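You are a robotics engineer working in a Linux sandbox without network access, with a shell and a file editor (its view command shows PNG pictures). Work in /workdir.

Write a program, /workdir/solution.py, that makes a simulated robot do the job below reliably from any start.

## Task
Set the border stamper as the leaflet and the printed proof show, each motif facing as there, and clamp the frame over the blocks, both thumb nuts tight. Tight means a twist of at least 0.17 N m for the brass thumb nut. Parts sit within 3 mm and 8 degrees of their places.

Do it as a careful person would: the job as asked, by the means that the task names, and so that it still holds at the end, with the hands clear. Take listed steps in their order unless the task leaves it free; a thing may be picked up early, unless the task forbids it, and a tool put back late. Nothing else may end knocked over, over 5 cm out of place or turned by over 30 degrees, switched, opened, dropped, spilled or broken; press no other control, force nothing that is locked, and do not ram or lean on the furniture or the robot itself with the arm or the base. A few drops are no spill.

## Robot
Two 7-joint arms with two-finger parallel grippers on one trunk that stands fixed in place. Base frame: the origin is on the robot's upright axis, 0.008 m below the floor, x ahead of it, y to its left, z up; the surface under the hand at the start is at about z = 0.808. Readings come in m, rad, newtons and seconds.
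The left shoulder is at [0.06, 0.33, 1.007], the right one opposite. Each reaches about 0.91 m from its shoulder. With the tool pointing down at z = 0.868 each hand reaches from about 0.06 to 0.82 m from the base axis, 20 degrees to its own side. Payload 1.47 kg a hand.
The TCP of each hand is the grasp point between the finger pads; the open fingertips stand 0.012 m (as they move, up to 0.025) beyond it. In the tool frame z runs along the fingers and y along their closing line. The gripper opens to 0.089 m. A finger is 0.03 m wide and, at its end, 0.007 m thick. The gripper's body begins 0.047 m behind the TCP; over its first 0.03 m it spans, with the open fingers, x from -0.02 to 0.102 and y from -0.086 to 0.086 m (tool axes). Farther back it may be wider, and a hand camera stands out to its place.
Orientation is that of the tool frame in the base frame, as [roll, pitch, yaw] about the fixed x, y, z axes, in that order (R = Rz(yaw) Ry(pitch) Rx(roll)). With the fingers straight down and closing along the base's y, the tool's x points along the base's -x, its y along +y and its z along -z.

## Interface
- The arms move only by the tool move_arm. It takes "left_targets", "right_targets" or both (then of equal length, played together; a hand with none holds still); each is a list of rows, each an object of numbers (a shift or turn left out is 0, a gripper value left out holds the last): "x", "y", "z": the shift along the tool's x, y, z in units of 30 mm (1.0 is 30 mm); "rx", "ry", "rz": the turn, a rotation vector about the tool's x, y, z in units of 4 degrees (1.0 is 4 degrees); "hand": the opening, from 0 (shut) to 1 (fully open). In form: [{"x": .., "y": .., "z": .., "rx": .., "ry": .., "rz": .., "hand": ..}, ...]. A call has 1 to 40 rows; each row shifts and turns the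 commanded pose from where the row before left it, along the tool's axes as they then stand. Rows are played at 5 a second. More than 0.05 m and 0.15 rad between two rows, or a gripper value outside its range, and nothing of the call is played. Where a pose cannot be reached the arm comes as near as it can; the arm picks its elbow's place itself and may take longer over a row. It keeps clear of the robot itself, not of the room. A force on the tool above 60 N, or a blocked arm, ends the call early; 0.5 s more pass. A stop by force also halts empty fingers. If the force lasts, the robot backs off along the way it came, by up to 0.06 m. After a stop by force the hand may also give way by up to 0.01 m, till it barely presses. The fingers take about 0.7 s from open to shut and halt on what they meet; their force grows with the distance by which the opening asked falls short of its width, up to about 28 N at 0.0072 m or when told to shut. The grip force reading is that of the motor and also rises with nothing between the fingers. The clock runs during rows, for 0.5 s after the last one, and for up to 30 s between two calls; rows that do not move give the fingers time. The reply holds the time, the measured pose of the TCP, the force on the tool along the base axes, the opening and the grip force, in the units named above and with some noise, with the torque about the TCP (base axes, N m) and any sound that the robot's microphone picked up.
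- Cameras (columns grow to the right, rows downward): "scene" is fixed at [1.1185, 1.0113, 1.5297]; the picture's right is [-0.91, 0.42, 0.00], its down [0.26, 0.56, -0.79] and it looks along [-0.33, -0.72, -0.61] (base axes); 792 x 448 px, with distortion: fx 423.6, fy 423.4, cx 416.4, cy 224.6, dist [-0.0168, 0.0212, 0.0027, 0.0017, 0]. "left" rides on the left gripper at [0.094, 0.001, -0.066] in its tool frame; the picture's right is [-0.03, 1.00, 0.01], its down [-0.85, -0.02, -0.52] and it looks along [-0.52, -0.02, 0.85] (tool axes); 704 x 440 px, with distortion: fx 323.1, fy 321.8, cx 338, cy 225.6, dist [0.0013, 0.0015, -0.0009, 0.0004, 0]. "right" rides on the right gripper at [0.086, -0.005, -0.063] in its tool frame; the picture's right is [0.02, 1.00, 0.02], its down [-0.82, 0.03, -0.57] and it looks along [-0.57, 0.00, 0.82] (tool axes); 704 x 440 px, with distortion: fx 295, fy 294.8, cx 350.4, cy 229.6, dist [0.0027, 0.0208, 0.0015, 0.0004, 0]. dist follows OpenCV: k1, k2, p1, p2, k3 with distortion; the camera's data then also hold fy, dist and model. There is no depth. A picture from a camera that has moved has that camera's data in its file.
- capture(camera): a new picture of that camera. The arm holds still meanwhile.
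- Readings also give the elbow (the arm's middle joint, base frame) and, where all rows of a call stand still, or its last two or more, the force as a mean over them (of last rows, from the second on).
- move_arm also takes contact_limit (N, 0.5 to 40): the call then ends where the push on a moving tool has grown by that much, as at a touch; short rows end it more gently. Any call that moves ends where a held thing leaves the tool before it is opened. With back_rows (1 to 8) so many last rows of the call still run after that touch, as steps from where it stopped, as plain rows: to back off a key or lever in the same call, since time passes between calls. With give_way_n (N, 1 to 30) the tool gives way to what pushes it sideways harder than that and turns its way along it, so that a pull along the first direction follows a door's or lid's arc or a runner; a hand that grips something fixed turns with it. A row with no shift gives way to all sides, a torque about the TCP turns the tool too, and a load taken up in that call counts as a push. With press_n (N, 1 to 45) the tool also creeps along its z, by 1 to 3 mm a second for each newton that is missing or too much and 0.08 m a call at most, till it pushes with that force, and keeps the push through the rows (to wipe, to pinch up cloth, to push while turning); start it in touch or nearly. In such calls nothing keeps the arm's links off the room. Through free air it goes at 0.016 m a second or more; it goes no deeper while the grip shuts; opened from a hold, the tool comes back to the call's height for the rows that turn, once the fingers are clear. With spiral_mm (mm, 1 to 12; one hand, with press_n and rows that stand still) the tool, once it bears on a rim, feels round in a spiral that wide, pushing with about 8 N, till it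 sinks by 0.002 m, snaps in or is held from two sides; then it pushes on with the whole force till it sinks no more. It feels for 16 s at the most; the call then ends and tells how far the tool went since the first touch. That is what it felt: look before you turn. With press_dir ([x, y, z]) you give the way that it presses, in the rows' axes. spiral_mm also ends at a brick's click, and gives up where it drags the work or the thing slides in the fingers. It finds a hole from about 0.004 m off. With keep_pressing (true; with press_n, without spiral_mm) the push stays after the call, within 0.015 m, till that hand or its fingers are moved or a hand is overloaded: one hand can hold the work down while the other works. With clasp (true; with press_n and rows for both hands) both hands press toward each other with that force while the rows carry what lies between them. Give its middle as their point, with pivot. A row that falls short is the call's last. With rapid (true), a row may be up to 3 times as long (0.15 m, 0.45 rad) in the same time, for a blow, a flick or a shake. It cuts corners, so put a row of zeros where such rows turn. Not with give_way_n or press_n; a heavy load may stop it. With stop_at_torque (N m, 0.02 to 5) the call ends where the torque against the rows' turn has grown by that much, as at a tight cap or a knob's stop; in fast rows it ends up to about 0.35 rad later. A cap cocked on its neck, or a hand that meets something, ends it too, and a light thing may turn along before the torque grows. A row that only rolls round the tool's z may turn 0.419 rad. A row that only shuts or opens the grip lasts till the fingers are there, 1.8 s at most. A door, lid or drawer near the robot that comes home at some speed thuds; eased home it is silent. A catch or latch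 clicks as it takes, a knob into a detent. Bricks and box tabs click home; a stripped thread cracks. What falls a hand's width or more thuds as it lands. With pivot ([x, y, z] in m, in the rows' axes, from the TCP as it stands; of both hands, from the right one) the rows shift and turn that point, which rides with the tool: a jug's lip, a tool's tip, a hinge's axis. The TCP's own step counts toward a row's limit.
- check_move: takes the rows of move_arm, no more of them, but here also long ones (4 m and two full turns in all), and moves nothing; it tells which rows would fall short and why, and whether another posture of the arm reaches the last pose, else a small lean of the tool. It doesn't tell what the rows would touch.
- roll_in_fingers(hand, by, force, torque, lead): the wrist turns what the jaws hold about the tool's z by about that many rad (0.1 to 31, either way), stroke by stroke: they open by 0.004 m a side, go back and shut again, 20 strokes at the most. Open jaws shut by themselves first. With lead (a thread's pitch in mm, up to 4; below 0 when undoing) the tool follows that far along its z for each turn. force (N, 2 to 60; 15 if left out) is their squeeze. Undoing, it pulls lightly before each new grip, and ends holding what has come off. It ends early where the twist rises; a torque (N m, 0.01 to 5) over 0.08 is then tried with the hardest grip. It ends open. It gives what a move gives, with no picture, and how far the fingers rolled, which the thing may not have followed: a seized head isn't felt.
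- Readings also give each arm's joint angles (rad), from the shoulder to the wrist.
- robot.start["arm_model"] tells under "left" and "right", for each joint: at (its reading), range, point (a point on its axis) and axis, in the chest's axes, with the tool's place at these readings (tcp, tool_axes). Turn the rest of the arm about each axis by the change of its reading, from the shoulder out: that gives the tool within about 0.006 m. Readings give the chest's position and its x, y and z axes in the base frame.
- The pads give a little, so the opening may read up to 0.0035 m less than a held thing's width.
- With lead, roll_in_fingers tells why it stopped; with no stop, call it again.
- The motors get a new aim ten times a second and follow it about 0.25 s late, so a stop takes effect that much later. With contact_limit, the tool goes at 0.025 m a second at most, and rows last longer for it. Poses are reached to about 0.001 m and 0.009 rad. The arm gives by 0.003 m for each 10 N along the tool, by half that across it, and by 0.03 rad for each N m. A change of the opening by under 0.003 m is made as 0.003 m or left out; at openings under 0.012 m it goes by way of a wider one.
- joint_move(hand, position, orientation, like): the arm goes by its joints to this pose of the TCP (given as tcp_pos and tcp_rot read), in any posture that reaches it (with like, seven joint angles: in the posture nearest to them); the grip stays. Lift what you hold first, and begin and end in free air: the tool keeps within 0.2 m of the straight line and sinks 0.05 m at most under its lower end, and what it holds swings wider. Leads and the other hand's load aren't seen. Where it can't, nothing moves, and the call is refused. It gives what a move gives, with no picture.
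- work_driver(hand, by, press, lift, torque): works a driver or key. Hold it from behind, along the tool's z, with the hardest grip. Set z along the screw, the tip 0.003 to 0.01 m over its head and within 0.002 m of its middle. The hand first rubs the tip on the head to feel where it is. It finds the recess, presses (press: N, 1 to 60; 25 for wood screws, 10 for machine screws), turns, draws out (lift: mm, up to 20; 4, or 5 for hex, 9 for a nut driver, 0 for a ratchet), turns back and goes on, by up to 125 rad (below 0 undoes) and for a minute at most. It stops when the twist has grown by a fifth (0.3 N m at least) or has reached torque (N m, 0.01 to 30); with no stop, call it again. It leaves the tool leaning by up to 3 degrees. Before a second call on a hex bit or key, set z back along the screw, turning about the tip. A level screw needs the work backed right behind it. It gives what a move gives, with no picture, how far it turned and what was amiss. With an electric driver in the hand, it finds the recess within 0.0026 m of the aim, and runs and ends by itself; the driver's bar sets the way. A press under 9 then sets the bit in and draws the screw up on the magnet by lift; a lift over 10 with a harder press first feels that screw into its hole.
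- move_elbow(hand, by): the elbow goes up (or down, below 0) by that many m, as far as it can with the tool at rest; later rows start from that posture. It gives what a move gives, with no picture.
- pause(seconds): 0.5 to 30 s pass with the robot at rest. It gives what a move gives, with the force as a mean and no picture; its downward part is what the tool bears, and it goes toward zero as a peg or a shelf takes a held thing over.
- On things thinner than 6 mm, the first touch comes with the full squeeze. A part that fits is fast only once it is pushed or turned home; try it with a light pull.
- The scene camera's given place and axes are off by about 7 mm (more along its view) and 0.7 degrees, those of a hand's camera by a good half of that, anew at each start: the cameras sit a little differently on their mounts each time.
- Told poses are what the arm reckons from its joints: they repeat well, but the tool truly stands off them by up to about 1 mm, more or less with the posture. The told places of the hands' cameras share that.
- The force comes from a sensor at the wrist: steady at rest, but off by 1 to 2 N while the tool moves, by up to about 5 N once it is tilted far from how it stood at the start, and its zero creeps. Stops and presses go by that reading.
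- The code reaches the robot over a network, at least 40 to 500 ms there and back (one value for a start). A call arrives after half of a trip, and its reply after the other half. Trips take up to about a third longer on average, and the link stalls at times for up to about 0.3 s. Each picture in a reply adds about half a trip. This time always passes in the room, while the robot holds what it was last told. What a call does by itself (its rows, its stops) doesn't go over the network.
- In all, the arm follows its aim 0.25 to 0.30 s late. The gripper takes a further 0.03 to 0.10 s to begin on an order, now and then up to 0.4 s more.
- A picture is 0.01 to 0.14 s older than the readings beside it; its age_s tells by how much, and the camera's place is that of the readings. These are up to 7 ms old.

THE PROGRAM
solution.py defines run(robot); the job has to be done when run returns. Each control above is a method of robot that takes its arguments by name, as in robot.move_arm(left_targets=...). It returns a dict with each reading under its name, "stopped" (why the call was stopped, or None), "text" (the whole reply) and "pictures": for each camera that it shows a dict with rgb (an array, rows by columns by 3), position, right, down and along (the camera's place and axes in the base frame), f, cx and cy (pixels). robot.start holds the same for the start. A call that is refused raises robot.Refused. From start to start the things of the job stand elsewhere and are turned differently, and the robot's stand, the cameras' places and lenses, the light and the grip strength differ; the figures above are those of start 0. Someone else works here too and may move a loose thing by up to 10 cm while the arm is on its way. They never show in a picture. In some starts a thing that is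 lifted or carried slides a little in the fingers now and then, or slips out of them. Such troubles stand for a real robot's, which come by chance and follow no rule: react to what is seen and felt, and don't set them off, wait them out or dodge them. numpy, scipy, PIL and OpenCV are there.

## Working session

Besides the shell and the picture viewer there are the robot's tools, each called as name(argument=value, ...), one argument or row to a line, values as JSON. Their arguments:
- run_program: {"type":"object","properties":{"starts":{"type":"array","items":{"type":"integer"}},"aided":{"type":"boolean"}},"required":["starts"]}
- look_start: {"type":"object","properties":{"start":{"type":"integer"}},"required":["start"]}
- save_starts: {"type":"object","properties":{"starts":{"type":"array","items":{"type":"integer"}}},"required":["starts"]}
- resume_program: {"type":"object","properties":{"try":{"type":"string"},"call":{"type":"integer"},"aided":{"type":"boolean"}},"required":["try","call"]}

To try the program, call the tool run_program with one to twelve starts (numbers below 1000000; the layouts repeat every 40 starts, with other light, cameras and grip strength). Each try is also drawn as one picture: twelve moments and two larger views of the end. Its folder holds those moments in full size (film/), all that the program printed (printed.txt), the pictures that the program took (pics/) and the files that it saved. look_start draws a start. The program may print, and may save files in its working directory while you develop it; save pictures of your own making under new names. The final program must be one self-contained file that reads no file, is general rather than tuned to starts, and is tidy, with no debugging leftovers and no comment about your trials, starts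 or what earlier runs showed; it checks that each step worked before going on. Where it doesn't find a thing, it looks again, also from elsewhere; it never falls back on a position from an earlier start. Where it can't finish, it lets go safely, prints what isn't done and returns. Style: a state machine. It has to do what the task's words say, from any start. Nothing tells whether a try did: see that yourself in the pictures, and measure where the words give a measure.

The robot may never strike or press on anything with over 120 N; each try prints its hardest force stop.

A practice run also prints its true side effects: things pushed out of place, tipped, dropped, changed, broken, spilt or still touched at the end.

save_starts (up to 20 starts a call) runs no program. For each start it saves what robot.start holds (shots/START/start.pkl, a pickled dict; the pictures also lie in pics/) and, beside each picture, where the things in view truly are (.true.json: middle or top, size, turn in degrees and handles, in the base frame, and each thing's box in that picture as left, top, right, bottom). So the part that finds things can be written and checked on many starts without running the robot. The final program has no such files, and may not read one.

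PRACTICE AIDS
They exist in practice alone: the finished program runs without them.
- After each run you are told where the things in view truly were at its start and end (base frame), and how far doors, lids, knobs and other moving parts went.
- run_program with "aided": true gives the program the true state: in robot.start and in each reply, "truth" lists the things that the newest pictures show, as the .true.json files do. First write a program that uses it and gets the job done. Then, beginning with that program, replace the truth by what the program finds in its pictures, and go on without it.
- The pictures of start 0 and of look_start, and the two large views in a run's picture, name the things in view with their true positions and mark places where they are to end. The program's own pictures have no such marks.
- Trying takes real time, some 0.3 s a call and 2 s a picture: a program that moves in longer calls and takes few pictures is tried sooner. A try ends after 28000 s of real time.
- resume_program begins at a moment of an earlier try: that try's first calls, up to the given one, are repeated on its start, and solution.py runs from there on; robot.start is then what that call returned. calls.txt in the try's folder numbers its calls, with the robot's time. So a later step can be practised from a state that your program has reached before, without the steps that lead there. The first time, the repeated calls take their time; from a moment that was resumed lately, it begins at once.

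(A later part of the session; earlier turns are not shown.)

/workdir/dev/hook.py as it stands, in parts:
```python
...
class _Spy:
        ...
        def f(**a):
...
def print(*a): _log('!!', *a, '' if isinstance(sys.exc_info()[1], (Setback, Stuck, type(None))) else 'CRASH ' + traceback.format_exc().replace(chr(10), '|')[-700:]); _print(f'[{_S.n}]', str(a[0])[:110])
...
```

run_program(
  starts=[21,22,23,26,27,2,5,11],
  aided=true,
)

```text
start 21: the program ran to its end; ended at 1507 s after 453 calls; force stops 0; side effects: none; picture: runs/045_start21/film.png
truly, at the start (base frame, m): stamper bed middle [0.767, 0.16, 0.814], turned -134.0 degrees; green leaf block middle [0.387, -0.221, 0.809], turned 141.0 degrees; blue flower block middle [0.578, 0.026, 0.809], turned 135.0 degrees; green leaf block middle [0.287, -0.147, 0.809], turned -162.0 degrees; yellow diamond block middle [0.368, -0.06, 0.816], turned -1.0 degrees; red heart block middle [0.3, -0.072, 0.809], turned 120.0 degrees; yellow diamond block middle [0.437, 0.053, 0.809], turned 8.0 degrees; green leaf block middle [0.508, -0.133, 0.816], turned 36.0 degrees; blue flower block middle [0.614, -0.094, 0.809], turned -126.0 degrees; green leaf block middle [0.39, 0.003, 0.809], turned -46.0 degrees; clamp frame middle [0.697, 0.194, 0.814], turned -25.0 degrees; brass thumb nut middle [0.497, 0.031, 0.812], turned -75.0 degrees; brass thumb nut middle [0.589, -0.038, 0.812], turned 145.0 degrees; filling cup middle [0.438, -0.328, 0.844], turned 8.0 degrees; block board middle [0.483, -0.059, 0.801], turned -132.0 degrees; trigger middle [0.559, -0.416, 0.947], turned to -0.0 degrees (shut 0.0, open 17.0)
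truly, at the end (base frame, m): stamper bed middle [0.767, 0.156, 0.814], turned -135.0 degrees; green leaf block middle [0.725, 0.113, 0.819], turned 45.0 degrees; blue flower block middle [0.704, 0.092, 0.819], turned 135.0 degrees; green leaf block middle [0.851, 0.241, 0.819], turned 45.0 degrees; yellow diamond block middle [0.788, 0.177, 0.819], turned -135.0 degrees; red heart block middle [0.767, 0.156, 0.819], turned -133.0 degrees; yellow diamond block middle [0.746, 0.134, 0.819], turned -135.0 degrees; green leaf block middle [0.683, 0.071, 0.819], turned -135.0 degrees; blue flower block middle [0.83, 0.219, 0.819], turned 45.0 degrees; green leaf block middle [0.809, 0.199, 0.819], turned -135.0 degrees; clamp frame middle [0.767, 0.156, 0.817], turned -135.0 degrees; brass thumb nut middle [0.878, 0.268, 0.828], turned -100.0 degrees; brass thumb nut middle [0.656, 0.043, 0.828], turned -55.0 degrees; trigger middle [0.559, -0.416, 0.947], turned to -0.0 degrees (shut 0.0, open 17.0); water sprayer middle [0.55, -0.434, 0.894], turned -116.0 degrees; filling cup middle [0.438, -0.328, 0.844], turned 8.0 degrees
truly, parts that move: trigger turns from 0 (shut) to 17 (open) degrees: -0 at the start, -0 to -0 on the way, -0 at the end; filler flap turns from 0 (shut) to 125 (open) degrees: 0 at the start, 0 to 0 on the way, 0 at the end; spray button slides from 0 (shut) to 5 (open) mm: -0 at the start, -0 to -0 on the way, -0 at the end; heat dial turns from 0 (shut) to 270 (open) degrees: 0 at the start, 0 to 0 on the way, 0 at the end
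[110] CLEAR_LANE: the fingers did not get hold of the flower
[453] The stamper is set and clamped.

start 22: the program ran to its end; ended at 1648 s after 467 calls; force stops 0; side effects: none; picture: runs/045_start22/film.png
truly, at the start (base frame, m): stamper bed middle [0.611, 0.493, 0.812], turned -100.0 degrees; green leaf block middle [0.417, 0.08, 0.815], turned 112.0 degrees; blue flower block middle [0.576, 0.005, 0.806], turned -101.0 degrees; green leaf block middle [0.612, 0.161, 0.811], turned -106.0 degrees; yellow diamond block middle [0.591, 0.264, 0.811], turned 112.0 degrees; red heart block middle [0.583, 0.112, 0.815], turned -48.0 degrees; yellow diamond block middle [0.435, 0.006, 0.806], turned -25.0 degrees; green leaf block middle [0.513, 0.258, 0.815], turned 103.0 degrees; blue flower block middle [0.404, 0.235, 0.806], turned 83.0 degrees; green leaf block middle [0.381, 0.17, 0.806], turned 71.0 degrees; clamp frame middle [0.506, 0.519, 0.815], turned -95.0 degrees; brass thumb nut middle [0.454, -0.063, 0.802], turned -31.0 degrees; brass thumb nut middle [0.464, 0.235, 0.811], turned -67.0 degrees; block board middle [0.506, 0.154, 0.799], turned -97.0 degrees; proof board middle [0.481, 0.521, 0.803], turned -95.0 degrees; filling cup middle [0.721, -0.091, 0.842], turned 121.0 degrees
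truly, at the end (base frame, m): stamper bed middle [0.614, 0.495, 0.812], turned -100.0 degrees; green leaf block middle [0.603, 0.436, 0.816], turned 80.0 degrees; blue flower block middle [0.598, 0.407, 0.816], turned 170.0 degrees; green leaf block middle [0.635, 0.613, 0.816], turned 80.0 degrees; yellow diamond block middle [0.619, 0.525, 0.816], turned -100.0 degrees; red heart block middle [0.614, 0.495, 0.816], turned -100.0 degrees; yellow diamond block middle [0.608, 0.466, 0.816], turned -100.0 degrees; green leaf block middle [0.592, 0.377, 0.816], turned -100.0 degrees; blue flower block middle [0.63, 0.583, 0.816], turned 170.0 degrees; green leaf block middle [0.624, 0.554, 0.816], turned -100.0 degrees; clamp frame middle [0.614, 0.495, 0.815], turned 80.0 degrees; brass thumb nut middle [0.641, 0.65, 0.826], turned -24.0 degrees; brass thumb nut middle [0.586, 0.339, 0.826], turned -67.0 degrees; proof board middle [0.481, 0.521, 0.803], turned -95.0 degrees
truly, parts that move: spray button slides from 0 (shut) to 5 (open) mm: -0 at the start, -0 to -0 on the way, -0 at the end; steam dial turns from 0 (shut) to 120 (open) degrees: 0 at the start, 0 to 0 on the way, 0 at the end; filler flap turns from 0 (shut) to 125 (open) degrees: 0 at the start, 0 to 0 on the way, 0 at the end; trigger turns from 0 (shut) to 17 (open) degrees: -0 at the start, -0 to -0 on the way, -0 at the end
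[170] CLEAR_LANE: stopped in row 2 (left hand): the held thing left the tool; the commanded pose is now the measured
[467] The stamper is set and clamped.

start 23: the program ran to its end; ended at 1579 s after 483 calls; force stops 0; side effects: none; picture: runs/045_start23/film.png
truly, at the start (base frame, m): stamper bed middle [0.8, 0.084, 0.809], turned -131.0 degrees; green leaf block middle [0.562, -0.063, 0.811], turned -64.0 degrees; blue flower block middle [0.406, -0.103, 0.804], turned 167.0 degrees; green leaf block middle [0.473, -0.324, 0.804], turned 42.0 degrees; yellow diamond block middle [0.611, -0.043, 0.804], turned 53.0 degrees; red heart block middle [0.628, -0.186, 0.811], turned -32.0 degrees; yellow diamond block middle [0.476, -0.151, 0.811], turned -126.0 degrees; green leaf block middle [0.554, -0.134, 0.811], turned -75.0 degrees; blue flower block middle [0.643, -0.146, 0.811], turned 138.0 degrees; green leaf block middle [0.329, -0.206, 0.804], turned 97.0 degrees; clamp frame middle [0.716, 0.116, 0.809], turned -1.0 degrees; brass thumb nut middle [0.428, -0.26, 0.799], turned -169.0 degrees; brass thumb nut middle [0.455, -0.209, 0.807], turned -132.0 degrees; block board middle [0.539, -0.149, 0.796], turned -134.0 degrees; filling cup middle [0.57, -0.478, 0.839], turned 76.0 degrees; trigger middle [0.638, -0.537, 0.941], turned to -0.0 degrees (shut 0.0, open 17.0)
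truly, at the end (base frame, m): stamper bed middle [0.804, 0.088, 0.809], turned -131.0 degrees; green leaf block middle [0.884, 0.178, 0.814], turned 49.0 degrees; blue flower block middle [0.863, 0.155, 0.814], turned 139.0 degrees; green leaf block middle [0.765, 0.043, 0.814], turned 49.0 degrees; yellow diamond block middle [0.784, 0.066, 0.814], turned -131.0 degrees; red heart block middle [0.804, 0.088, 0.814], turned -131.0 degrees; yellow diamond block middle [0.824, 0.111, 0.814], turned -131.0 degrees; green leaf block middle [0.724, -0.001, 0.814], turned -131.0 degrees; blue flower block middle [0.745, 0.021, 0.814], turned 139.0 degrees; green leaf block middle [0.843, 0.133, 0.814], turned -131.0 degrees; clamp frame middle [0.804, 0.089, 0.812], turned 49.0 degrees; brass thumb nut middle [0.699, -0.03, 0.823], turned -66.0 degrees; brass thumb nut middle [0.908, 0.207, 0.823], turned 117.0 degrees
truly, parts that move: trigger turns from 0 (shut) to 17 (open) degrees: -0 at the start, -0 to -0 on the way, -0 at the end; filler flap turns from 0 (shut) to 125 (open) degrees: 0 at the start, 0 to 0 on the way, 0 at the end; spray button slides from 0 (shut) to 5 (open) mm: -0 at the start, -0 to -0 on the way, -0 at the end; steam dial turns from 0 (shut) to 120 (open) degrees: 0 at the start, 0 to 0 on the way, 0 at the end
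[483] The stamper is set and clamped.

start 26: the program ran to its end; ended at 1467 s after 449 calls; force stops 0; side effects: none; picture: runs/045_start26/film.png
truly, at the start (base frame, m): stamper bed middle [0.752, -0.033, 0.819], turned -139.0 degrees; green leaf block middle [0.545, -0.049, 0.813], turned 39.0 degrees; blue flower block middle [0.574, -0.235, 0.813], turned -145.0 degrees; green leaf block middle [0.425, -0.067, 0.818], turned 95.0 degrees; yellow diamond block middle [0.353, -0.099, 0.813], turned -32.0 degrees; red heart block middle [0.405, -0.265, 0.82], turned 27.0 degrees; yellow diamond block middle [0.285, -0.279, 0.813], turned -178.0 degrees; green leaf block middle [0.607, -0.186, 0.817], turned 82.0 degrees; blue flower block middle [0.417, -0.138, 0.82], turned -165.0 degrees; green leaf block middle [0.362, -0.212, 0.82], turned -110.0 degrees; clamp frame middle [0.715, 0.085, 0.816], turned 100.0 degrees; brass thumb nut middle [0.37, -0.354, 0.809], turned 85.0 degrees; brass thumb nut middle [0.27, -0.182, 0.809], turned -146.0 degrees; filling cup middle [0.403, -0.467, 0.849], turned -11.0 degrees; trigger middle [0.515, -0.542, 0.951], turned to -0.0 degrees (shut 0.0, open 17.0); block board middle [0.454, -0.177, 0.805], turned -139.0 degrees
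truly, at the end (base frame, m): stamper bed middle [0.753, -0.032, 0.819], turned -139.0 degrees; green leaf block middle [0.844, 0.045, 0.823], turned 41.0 degrees; blue flower block middle [0.685, -0.091, 0.823], turned -139.0 degrees; green leaf block middle [0.799, 0.006, 0.823], turned -139.0 degrees; yellow diamond block middle [0.776, -0.013, 0.823], turned 41.0 degrees; red heart block middle [0.753, -0.033, 0.823], turned -139.0 degrees; yellow diamond block middle [0.731, -0.052, 0.823], turned 40.0 degrees; green leaf block middle [0.708, -0.072, 0.823], turned 41.0 degrees; blue flower block middle [0.821, 0.026, 0.823], turned -139.0 degrees; green leaf block middle [0.662, -0.11, 0.823], turned -139.0 degrees; clamp frame middle [0.752, -0.032, 0.821], turned -139.0 degrees; brass thumb nut middle [0.873, 0.07, 0.833], turned 83.0 degrees; brass thumb nut middle [0.633, -0.135, 0.833], turned -91.0 degrees; trigger middle [0.515, -0.542, 0.951], turned to -0.0 degrees (shut 0.0, open 17.0); filling cup middle [0.403, -0.467, 0.849], turned -11.0 degrees; water sprayer middle [0.515, -0.561, 0.899], turned -89.0 degrees
truly, parts that move: trigger turns from 0 (shut) to 17 (open) degrees: -0 at the start, -0 to -0 on the way, -0 at the end; filler flap turns from 0 (shut) to 125 (open) degrees: 0 at the start, 0 to 0 on the way, 0 at the end
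[449] The stamper is set and clamped.

start 27: the program ran to its end; ended at 1523 s after 500 calls; force stops 1, the hardest at 60 N; side effects: none; picture: runs/045_start27/film.png
truly, at the start (base frame, m): stamper bed middle [0.806, 0.063, 0.825], turned -139.0 degrees; green leaf block middle [0.535, -0.149, 0.828], turned -117.0 degrees; blue flower block middle [0.448, -0.05, 0.828], turned 92.0 degrees; green leaf block middle [0.446, -0.21, 0.828], turned -79.0 degrees; yellow diamond block middle [0.587, -0.118, 0.828], turned -48.0 degrees; red heart block middle [0.277, -0.212, 0.82], turned -129.0 degrees; yellow diamond block middle [0.361, -0.227, 0.82], turned 111.0 degrees; green leaf block middle [0.504, -0.238, 0.828], turned 153.0 degrees; blue flower block middle [0.379, -0.161, 0.828], turned 86.0 degrees; green leaf block middle [0.579, -0.226, 0.82], turned 45.0 degrees; clamp frame middle [0.715, 0.09, 0.828], turned -164.0 degrees; brass thumb nut middle [0.408, -0.333, 0.815], turned 34.0 degrees; brass thumb nut middle [0.4, -0.121, 0.824], turned -162.0 degrees; filling cup middle [0.434, -0.416, 0.855], turned 98.0 degrees; trigger middle [0.582, -0.496, 0.958], turned to -0.0 degrees (shut 0.0, open 17.0); block board middle [0.487, -0.127, 0.812], turned -131.0 degrees
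truly, at the end (base frame, m): stamper bed middle [0.812, 0.065, 0.825], turned -140.0 degrees; green leaf block middle [0.72, -0.013, 0.83], turned -140.0 degrees; blue flower block middle [0.88, 0.123, 0.83], turned 130.0 degrees; green leaf block middle [0.766, 0.026, 0.83], turned 40.0 degrees; yellow diamond block middle [0.835, 0.084, 0.83], turned -140.0 degrees; red heart block middle [0.812, 0.065, 0.83], turned -140.0 degrees; yellow diamond block middle [0.789, 0.046, 0.83], turned -140.0 degrees; green leaf block middle [0.858, 0.104, 0.83], turned -140.0 degrees; blue flower block middle [0.743, 0.007, 0.83], turned 40.0 degrees; green leaf block middle [0.903, 0.143, 0.83], turned 40.0 degrees; clamp frame middle [0.812, 0.064, 0.828], turned -140.0 degrees; brass thumb nut middle [0.932, 0.167, 0.839], turned -20.0 degrees; brass thumb nut middle [0.691, -0.037, 0.839], turned -81.0 degrees; filling cup middle [0.434, -0.416, 0.855], turned 98.0 degrees; trigger middle [0.582, -0.496, 0.958], turned to -0.0 degrees (shut 0.0, open 17.0); water sprayer middle [0.583, -0.516, 0.905], turned -87.0 degrees
truly, parts that move: trigger turns from 0 (shut) to 17 (open) degrees: -0 at the start, -0 to -0 on the way, -0 at the end; filler flap turns from 0 (shut) to 125 (open) degrees: 0 at the start, 0 to 0 on the way, 0 at the end; spray button slides from 0 (shut) to 5 (open) mm: -0 at the start, -0 to -0 on the way, -0 at the end; steam dial turns from 0 (shut) to 120 (open) degrees: 0 at the start, 0 to 0 on the way, 0 at the end
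[61] STOW_FRAME: stopped in row 4 (left hand): the held thing left the tool; the commanded pose is now the measured
[500] The stamper is set and clamped.

start 2: the program ran to its end; ended at 1911 s after 652 calls; force stops 1, the hardest at 60 N; side effects: none; picture: runs/045_start2/film.png
truly, at the start (base frame, m): stamper bed middle [0.715, 0.251, 0.812], turned -90.0 degrees; green leaf block middle [0.723, 0.03, 0.815], turned -137.0 degrees; blue flower block middle [0.621, -0.18, 0.815], turned -94.0 degrees; green leaf block middle [0.658, -0.109, 0.815], turned 34.0 degrees; yellow diamond block middle [0.584, -0.227, 0.806], turned 102.0 degrees; red heart block middle [0.6, -0.113, 0.815], turned 68.0 degrees; yellow diamond block middle [0.732, -0.065, 0.815], turned 67.0 degrees; green leaf block middle [0.64, -0.238, 0.806], turned 87.0 degrees; blue flower block middle [0.682, -0.054, 0.815], turned 144.0 degrees; green leaf block middle [0.727, -0.225, 0.806], turned 169.0 degrees; clamp frame middle [0.614, 0.213, 0.81], turned -155.0 degrees; brass thumb nut middle [0.794, -0.147, 0.802], turned 17.0 degrees; brass thumb nut middle [0.604, 0.011, 0.81], turned 96.0 degrees; proof board middle [0.6, 0.232, 0.803], turned -83.0 degrees; block board middle [0.678, -0.082, 0.799], turned -84.0 degrees
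truly, at the end (base frame, m): stamper bed middle [0.712, 0.251, 0.812], turned -89.0 degrees; green leaf block middle [0.714, 0.192, 0.816], turned 91.0 degrees; blue flower block middle [0.71, 0.341, 0.816], turned -179.0 degrees; green leaf block middle [0.71, 0.371, 0.816], turned 91.0 degrees; yellow diamond block middle [0.711, 0.281, 0.816], turned 91.0 degrees; red heart block middle [0.713, 0.251, 0.816], turned -89.0 degrees; yellow diamond block middle [0.713, 0.221, 0.816], turned 91.0 degrees; green leaf block middle [0.715, 0.131, 0.816], turned -89.0 degrees; blue flower block middle [0.715, 0.161, 0.816], turned 91.0 degrees; green leaf block middle [0.711, 0.311, 0.816], turned -89.0 degrees; clamp frame middle [0.713, 0.251, 0.815], turned -89.0 degrees; brass thumb nut middle [0.709, 0.409, 0.826], turned -176.0 degrees; brass thumb nut middle [0.716, 0.093, 0.826], turned 129.0 degrees
truly, parts that move: spray button slides from 0 (shut) to 5 (open) mm: -0 at the start, -0 to -0 on the way, -0 at the end; steam dial turns from 0 (shut) to 120 (open) degrees: 0 at the start, 0 to 0 on the way, 0 at the end; filler flap turns from 0 (shut) to 125 (open) degrees: 0 at the start, 0 to 0 on the way, 0 at the end; trigger turns from 0 (shut) to 17 (open) degrees: -0 at the start, -0 to -0 on the way, -0 at the end
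[131] CLEAR_LANE: the fingers did not get hold of the leaf
[394] PUT_NUT: stopped in row 10 (left hand): the held thing left the tool; the commanded pose is now the measured o
[428] PUT_NUT: stopped in row 4 (right hand): the held thing left the tool; the commanded pose is now the measured o
[652] The stamper is set and clamped.

start 5: the program ran to its end; ended at 1433 s after 470 calls; force stops 0; side effects: none; picture: runs/045_start5/film.png
truly, at the start (base frame, m): stamper bed middle [0.815, 0.259, 0.824], turned -136.0 degrees; green leaf block middle [0.449, -0.014, 0.822], turned -44.0 degrees; blue flower block middle [0.542, 0.053, 0.826], turned -154.0 degrees; green leaf block middle [0.445, 0.102, 0.818], turned -117.0 degrees; yellow diamond block middle [0.692, 0.059, 0.818], turned 121.0 degrees; red heart block middle [0.587, 0.017, 0.826], turned -94.0 degrees; yellow diamond block middle [0.485, 0.127, 0.822], turned 150.0 degrees; green leaf block middle [0.392, -0.023, 0.818], turned 3.0 degrees; blue flower block middle [0.598, -0.085, 0.818], turned -89.0 degrees; green leaf block middle [0.634, -0.018, 0.818], turned -38.0 degrees; clamp frame middle [0.729, 0.32, 0.822], turned -29.0 degrees; brass thumb nut middle [0.45, -0.09, 0.814], turned -100.0 degrees; brass thumb nut middle [0.489, -0.061, 0.814], turned -35.0 degrees; block board middle [0.56, 0.06, 0.811], turned -128.0 degrees; filling cup middle [0.596, -0.299, 0.854], turned 54.0 degrees; trigger middle [0.686, -0.32, 0.956], turned to -0.0 degrees (shut 0.0, open 17.0)
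truly, at the end (base frame, m): stamper bed middle [0.818, 0.248, 0.824], turned -134.0 degrees; green leaf block middle [0.776, 0.206, 0.828], turned 46.0 degrees; blue flower block middle [0.755, 0.184, 0.828], turned -44.0 degrees; green leaf block middle [0.859, 0.291, 0.828], turned -134.0 degrees; yellow diamond block middle [0.796, 0.227, 0.828], turned -134.0 degrees; red heart block middle [0.817, 0.248, 0.828], turned -134.0 degrees; yellow diamond block middle [0.838, 0.269, 0.828], turned 46.0 degrees; green leaf block middle [0.734, 0.163, 0.828], turned -134.0 degrees; blue flower block middle [0.88, 0.312, 0.828], turned -134.0 degrees; green leaf block middle [0.901, 0.334, 0.828], turned 46.0 degrees; clamp frame middle [0.818, 0.249, 0.827], turned -134.0 degrees; brass thumb nut middle [0.928, 0.361, 0.838], turned -76.0 degrees; brass thumb nut middle [0.707, 0.135, 0.838], turned -44.0 degrees
truly, parts that move: trigger turns from 0 (shut) to 17 (open) degrees: -0 at the start, -0 to -0 on the way, -0 at the end; spray button slides from 0 (shut) to 5 (open) mm: -0 at the start, -0 to -0 on the way, -0 at the end; filler flap turns from 0 (shut) to 125 (open) degrees: 0 at the start, 0 to 0 on the way, 0 at the end; steam dial turns from 0 (shut) to 120 (open) degrees: 0 at the start, 0 to 0 on the way, 0 at the end
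[470] The stamper is set and clamped.

start 11: the program ran to its end; ended at 1700 s after 542 calls; force stops 0; side effects: iron rest was pushed out of place; clapper was pushed out of place; picture: runs/045_start11/film.png
truly, at the start (base frame, m): stamper bed middle [0.781, 0.237, 0.827], turned -131.0 degrees; green leaf block middle [0.388, -0.099, 0.822], turned -38.0 degrees; blue flower block middle [0.333, -0.01, 0.822], turned 178.0 degrees; green leaf block middle [0.502, -0.096, 0.83], turned -93.0 degrees; yellow diamond block middle [0.393, 0.099, 0.822], turned 98.0 degrees; red heart block middle [0.49, 0.213, 0.822], turned -155.0 degrees; yellow diamond block middle [0.542, 0.038, 0.83], turned -46.0 degrees; green leaf block middle [0.425, 0.142, 0.822], turned 141.0 degrees; blue flower block middle [0.609, 0.047, 0.83], turned -167.0 degrees; green leaf block middle [0.619, -0.024, 0.822], turned 135.0 degrees; clamp frame middle [0.704, 0.328, 0.826], turned -95.0 degrees; brass thumb nut middle [0.312, -0.072, 0.817], turned 15.0 degrees; brass thumb nut middle [0.514, 0.139, 0.826], turned -90.0 degrees; filling cup middle [0.478, -0.24, 0.857], turned 52.0 degrees; block board middle [0.514, 0.038, 0.814], turned -129.0 degrees; trigger middle [0.634, -0.314, 0.96], turned to -0.0 degrees (shut 0.0, open 17.0)
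truly, at the end (base frame, m): stamper bed middle [0.795, 0.238, 0.846], turned -131.0 degrees; green leaf block middle [0.717, 0.149, 0.863], turned -131.0 degrees; blue flower block middle [0.853, 0.306, 0.84], turned -41.0 degrees; green leaf block middle [0.756, 0.194, 0.856], turned 49.0 degrees; yellow diamond block middle [0.814, 0.261, 0.847], turned -131.0 degrees; red heart block middle [0.795, 0.239, 0.85], turned -131.0 degrees; yellow diamond block middle [0.775, 0.216, 0.853], turned -131.0 degrees; green leaf block middle [0.873, 0.329, 0.837], turned 49.0 degrees; blue flower block middle [0.736, 0.171, 0.86], turned -41.0 degrees; green leaf block middle [0.834, 0.284, 0.844], turned -131.0 degrees; clamp frame middle [0.795, 0.238, 0.848], turned -131.0 degrees; brass thumb nut middle [0.898, 0.358, 0.843], turned 108.0 degrees; brass thumb nut middle [0.692, 0.121, 0.877], turned 14.0 degrees; creased tea-dyed calico middle [0.54, -0.65, 0.861], its own corners [[0.533, -0.468, 0.861], [0.374, -0.679, 0.861], [0.539, -0.815, 0.861], [0.699, -0.607, 0.861]], 100% lying open
truly, parts that move: trigger turns from 0 (shut) to 17 (open) degrees: -0 at the start, -0 to -0 on the way, -0 at the end; filler flap turns from 0 (shut) to 125 (open) degrees: 0 at the start, 0 to 0 on the way, 0 at the end; spray button slides from 0 (shut) to 5 (open) mm: -0 at the start, -0 to -0 on the way, -0 at the end; steam dial turns from 0 (shut) to 120 (open) degrees: 0 at the start, 0 to 0 on the way, 0 at the end
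[468] RETURN_BED: the bed did not slide: stopped in row 24 (left hand): the force on the tool changed by as much as 
[507] RETURN_BED: the bed did not slide: stopped in row 15 (left hand): the force on the tool changed by as much as 
[542] The stamper is set and clamped.
```

```bash
cd /workdir; timeout 100 python dev/verdict.py 045; grep -aH "NOTE\|CRASH\|EMPTYF" runs/045*/log.txt | cut -c1-220 | head -40; grep -a "place" runs/045_start11/log.txt | head -3; dev/lg 045_start11 455 545 230
```

```text
045_start11 ['leaf@-120 [  0.  -1. -14.] y0.0 t7', 'flower@-90 [  1.  -1. -11.] y0.0 t7', 'leaf@-60 [-0. -1. -7.] y0.0 t7'] worst 17.7 bed moved 24 0.0 puts 4 failedfits 0 slips 0 short 0 [542 p106 1700s] end cpu 421
045_start2 OK worst 1.5 bed moved 3 1.0 puts 8 failedfits 0 slips 2 short 2 [652 p118 1910s] end cpu 419
045_start21 OK worst 1.6 bed moved 4 -1.0 puts 2 failedfits 0 slips 0 short 0 [453 p83 1507s] end cpu 315
045_start22 OK worst 1.3 bed moved 4 0.0 puts 0 failedfits 0 slips 1 short 1 [467 p93 1648s] end cpu 297
045_start23 OK worst 2.1 bed moved 6 0.0 puts 6 failedfits 0 slips 0 short 0 [483 p83 1579s] end cpu 277
045_start26 OK worst 1.9 bed moved 1 0.0 puts 2 failedfits 0 slips 0 short 0 [449 p82 1467s] end cpu 250
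045_start27 OK worst 1.4 bed moved 6 -1.0 puts 3 failedfits 1 slips 1 short 1 [500 p88 1523s] end cpu 282
045_start5 OK worst 1.6 bed moved 11 2.0 puts 2 failedfits 0 slips 0 short 0 [470 p88 1433s] end cpu 280
[72 p19 190s]   place (302.3 -35.3 0.0 y-12.0 t0.0) board (325.6 -70.7 0.0 y1.9 t0.0) cup [558.5  83.    0. ]
[456 p87] bed True (305.6 -42.0 5.1 y-19.5 t0.1) 0.72 err[-1.8 -0.1 -0.3] y0.5 t0
[458 p87] feel False [ 0.3 -0.8 0.2] -0.35 [-0.3 -0.8 -0.3]
[459 p87] held bed 56.2 28.0 (-158.1 -0.0 23.4 y0.0 t179.8)
[468 p87] !! RETURN_BED: the bed did not slide: stopped in row 24 (left hand): the force on the tool changed by as much as was asked; the commanded pose now lies on the row's line, as far along as the tool got 
[468 p87] RECOVER cpu 248
[470 p87] feel True [ 0.7 0.4 58.9] -0.11 [ 1.7 -0.6 -6.9]
[481 p90] bed True (-9.0 5.7 0.0 y-1.2 t0.0) 0.43 err[ -0.2 1.7 -17.4] y-0.3 t7
[499 p96] parts
[499 p96] COUNT_PARTS cpu 330
[499 p96] RETURN_BED cpu 330
[502 p97] bed True (-6.0 6.7 17.3 y-0.1 t8.1) 0.59 err[-1.2 1.2 -0.2] y0.8 t7
[505 p97] feel False [ 0.1 -0.7 -0.4] -0.27 [-0.1 -0.4 -0.2]
[506 p97] held bed 56.5 27.7 (158.3 0.0 24.2 y-180.0 t179.7)
[507 p97] !! RETURN_BED: the bed did not slide: stopped in row 15 (left hand): the force on the tool changed by as much as was asked; the commanded pose now lies on the row's line, as far along as the tool got 
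[507 p97] RECOVER cpu 332
[509 p97] feel True [ 0.4 0.3 58.1] -0.11 [ 2.5 0. -0.3]
[520 p100] bed True (-11.6 8.5 0.0 y-0.4 t0.0) 0.42 err[ -0.3 0.9 -17.4] y-0.5 t7
[538 p106] parts
[538 p106] COUNT_PARTS cpu 421
[538 p106] WITHDRAW cpu 421
[542 p106] !! The stamper is set and clamped. 
[542 p106] end cpu 421
```

View /workdir/runs/045_start11/film.png

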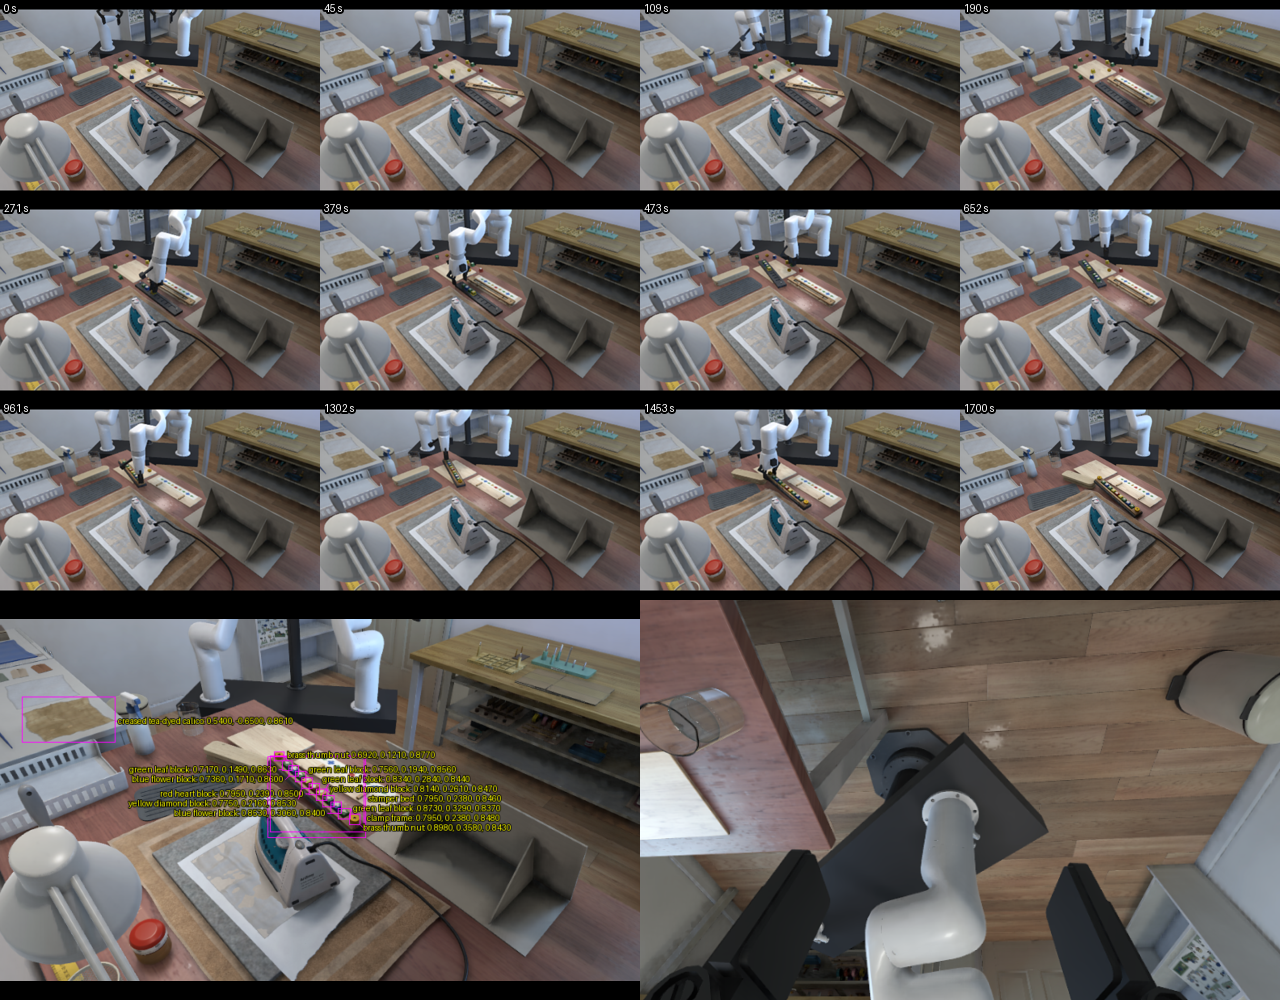

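```bash
cd /workdir; ls runs/045_start11/film runs/045_start11/pics | tail -60 | tr '\n' ' '; ls runs/045_start11/film; sed -n '455,472p' runs/045_start11/calls.txt; awk '$1>=455 && $1<=471' runs/045_start11/joints.txt | cut -d' ' -f1-11; cat > dev/t.py <<'E'
from PIL import Image
import glob
F=sorted(glob.glob('/workdir/runs/045_start11/film/*'))
ims=[Image.open(f).convert('RGB') for f in F]
print([(f[-20:],i.size) for f,i in zip(F,ims)])
sel=[ims[i].crop((100,60,500,300)).resize((800,480),Image.LANCZOS) for i in (0,9,10,11)]
S=Image.new('RGB',(1600,960))
for k,i in enumerate(sel): S.paste(i,(k%2*800,k//2*480))
S.save('/workdir/view/a.png')
E
cd dev; timeout 60 python t.py
```

```text
449_left.json 449_left.png 452_left.json 452_left.png 455_left.json 455_left.png 462_left.json 462_left.png 483_left.json 483_left.png 486_left.json 486_left.png 489_left.json 489_left.png 492_left.json 492_left.png 496_left.json 496_left.png 500_left.json 500_left.png 506_left.json 506_left.png 526_left.json 526_left.png 529_left.json 529_left.png 532_left.json 532_left.png 535_left.json 535_left.png 538_left.json 538_left.png 541_left.json 541_left.png 545_left.json 545_left.png 548_left.json 548_left.png 551_left.json 551_left.png 554_left.json 554_left.png 566_left.json 566_left.png 569_left.json 569_left.png 572_left.json 572_left.png 576_left.json 576_left.png 579_left.json 579_left.png 582_left.json 582_left.png 585_left.json 585_left.png 588_left.json 588_left.png 591_left.json 591_left.png 00_0s.png
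01_45s.png
02_109s.png
03_190s.png
04_271s.png
05_379s.png
06_473s.png
07_652s.png
08_961s.png
09_1302s.png
10_1453s.png
11_1700s.png
455 1382.5 s pause
456 1382.7 s capture
457 1387.5 s move_arm
458 1390.1 s move_arm
459 1391.4 s move_arm
460 1400.3 s move_arm
461 1409.2 s move_arm
462 1418.0 s move_arm
463 1426.7 s move_arm
464 1435.5 s move_arm
465 1444.2 s move_arm
466 1453.0 s move_arm
467 1461.7 s move_arm
468 1467.2 s move_arm
469 1468.9 s pause
470 1470.5 s move_arm
471 1472.4 s move_arm
472 1474.0 s move_arm
455 0.492 0.236 0.346 1.974 -0.098 0.949 -1.737 0.4122 -0.0448 0.8958
457 0.492 0.284 0.342 2.023 -0.119 0.852 -1.731 0.4109 -0.0444 0.8603
458 0.501 0.323 0.335 2.035 -0.138 0.805 -1.707 0.411 -0.0457 0.8405
459 0.501 0.325 0.335 2.033 -0.138 0.805 -1.707 0.4111 -0.0457 0.8404
460 0.375 0.29 0.386 1.908 0.087 1.028 -1.93 0.4191 -0.0398 0.8957
461 0.461 0.45 0.354 1.705 0.021 1.03 -1.677 0.4501 -0.0881 0.8897
462 0.543 0.618 0.29 1.438 0.009 1.089 -1.485 0.4915 -0.1287 0.8918
463 0.529 0.634 0.246 1.457 -0.065 1.044 -1.492 0.5253 -0.0971 0.8719
464 0.457 0.628 0.227 1.471 -0.082 1.018 -1.574 0.5644 -0.0531 0.8705
465 0.396 0.649 0.18 1.429 -0.054 1.037 -1.693 0.6055 -0.0035 0.87
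466 0.309 0.696 0.168 1.349 -0.051 1.075 -1.796 0.647 0.0492 0.87
467 0.236 0.782 0.159 1.203 -0.054 1.147 -1.888 0.6862 0.0977 0.8698
468 0.204 0.721 0.162 1.309 -0.073 1.079 -1.934 0.684 0.1169 0.87
469 0.204 0.721 0.162 1.309 -0.073 1.079 -1.934 0.684 0.1169 0.87
470 0.201 0.716 0.164 1.321 -0.073 1.065 -1.934 0.6847 0.1173 0.87
471 0.199 0.723 0.166 1.311 -0.072 1.077 -1.934 0.6839 0.1172 0.869
[('art11/film/00_0s.png', (640, 400)), ('rt11/film/01_45s.png', (640, 400)), ('t11/film/02_109s.png', (640, 400)), ('t11/film/03_190s.png', (640, 400)), ('t11/film/04_271s.png', (640, 400)), ('t11/film/05_379s.png', (640, 400)), ('t11/film/06_473s.png', (640, 400)), ('t11/film/07_652s.png', (640, 400)), ('t11/film/08_961s.png', (640, 400)), ('11/film/09_1302s.png', (640, 400)), ('11/film/10_1453s.png', (640, 400)), ('11/film/11_1700s.png', (640, 400))]
```

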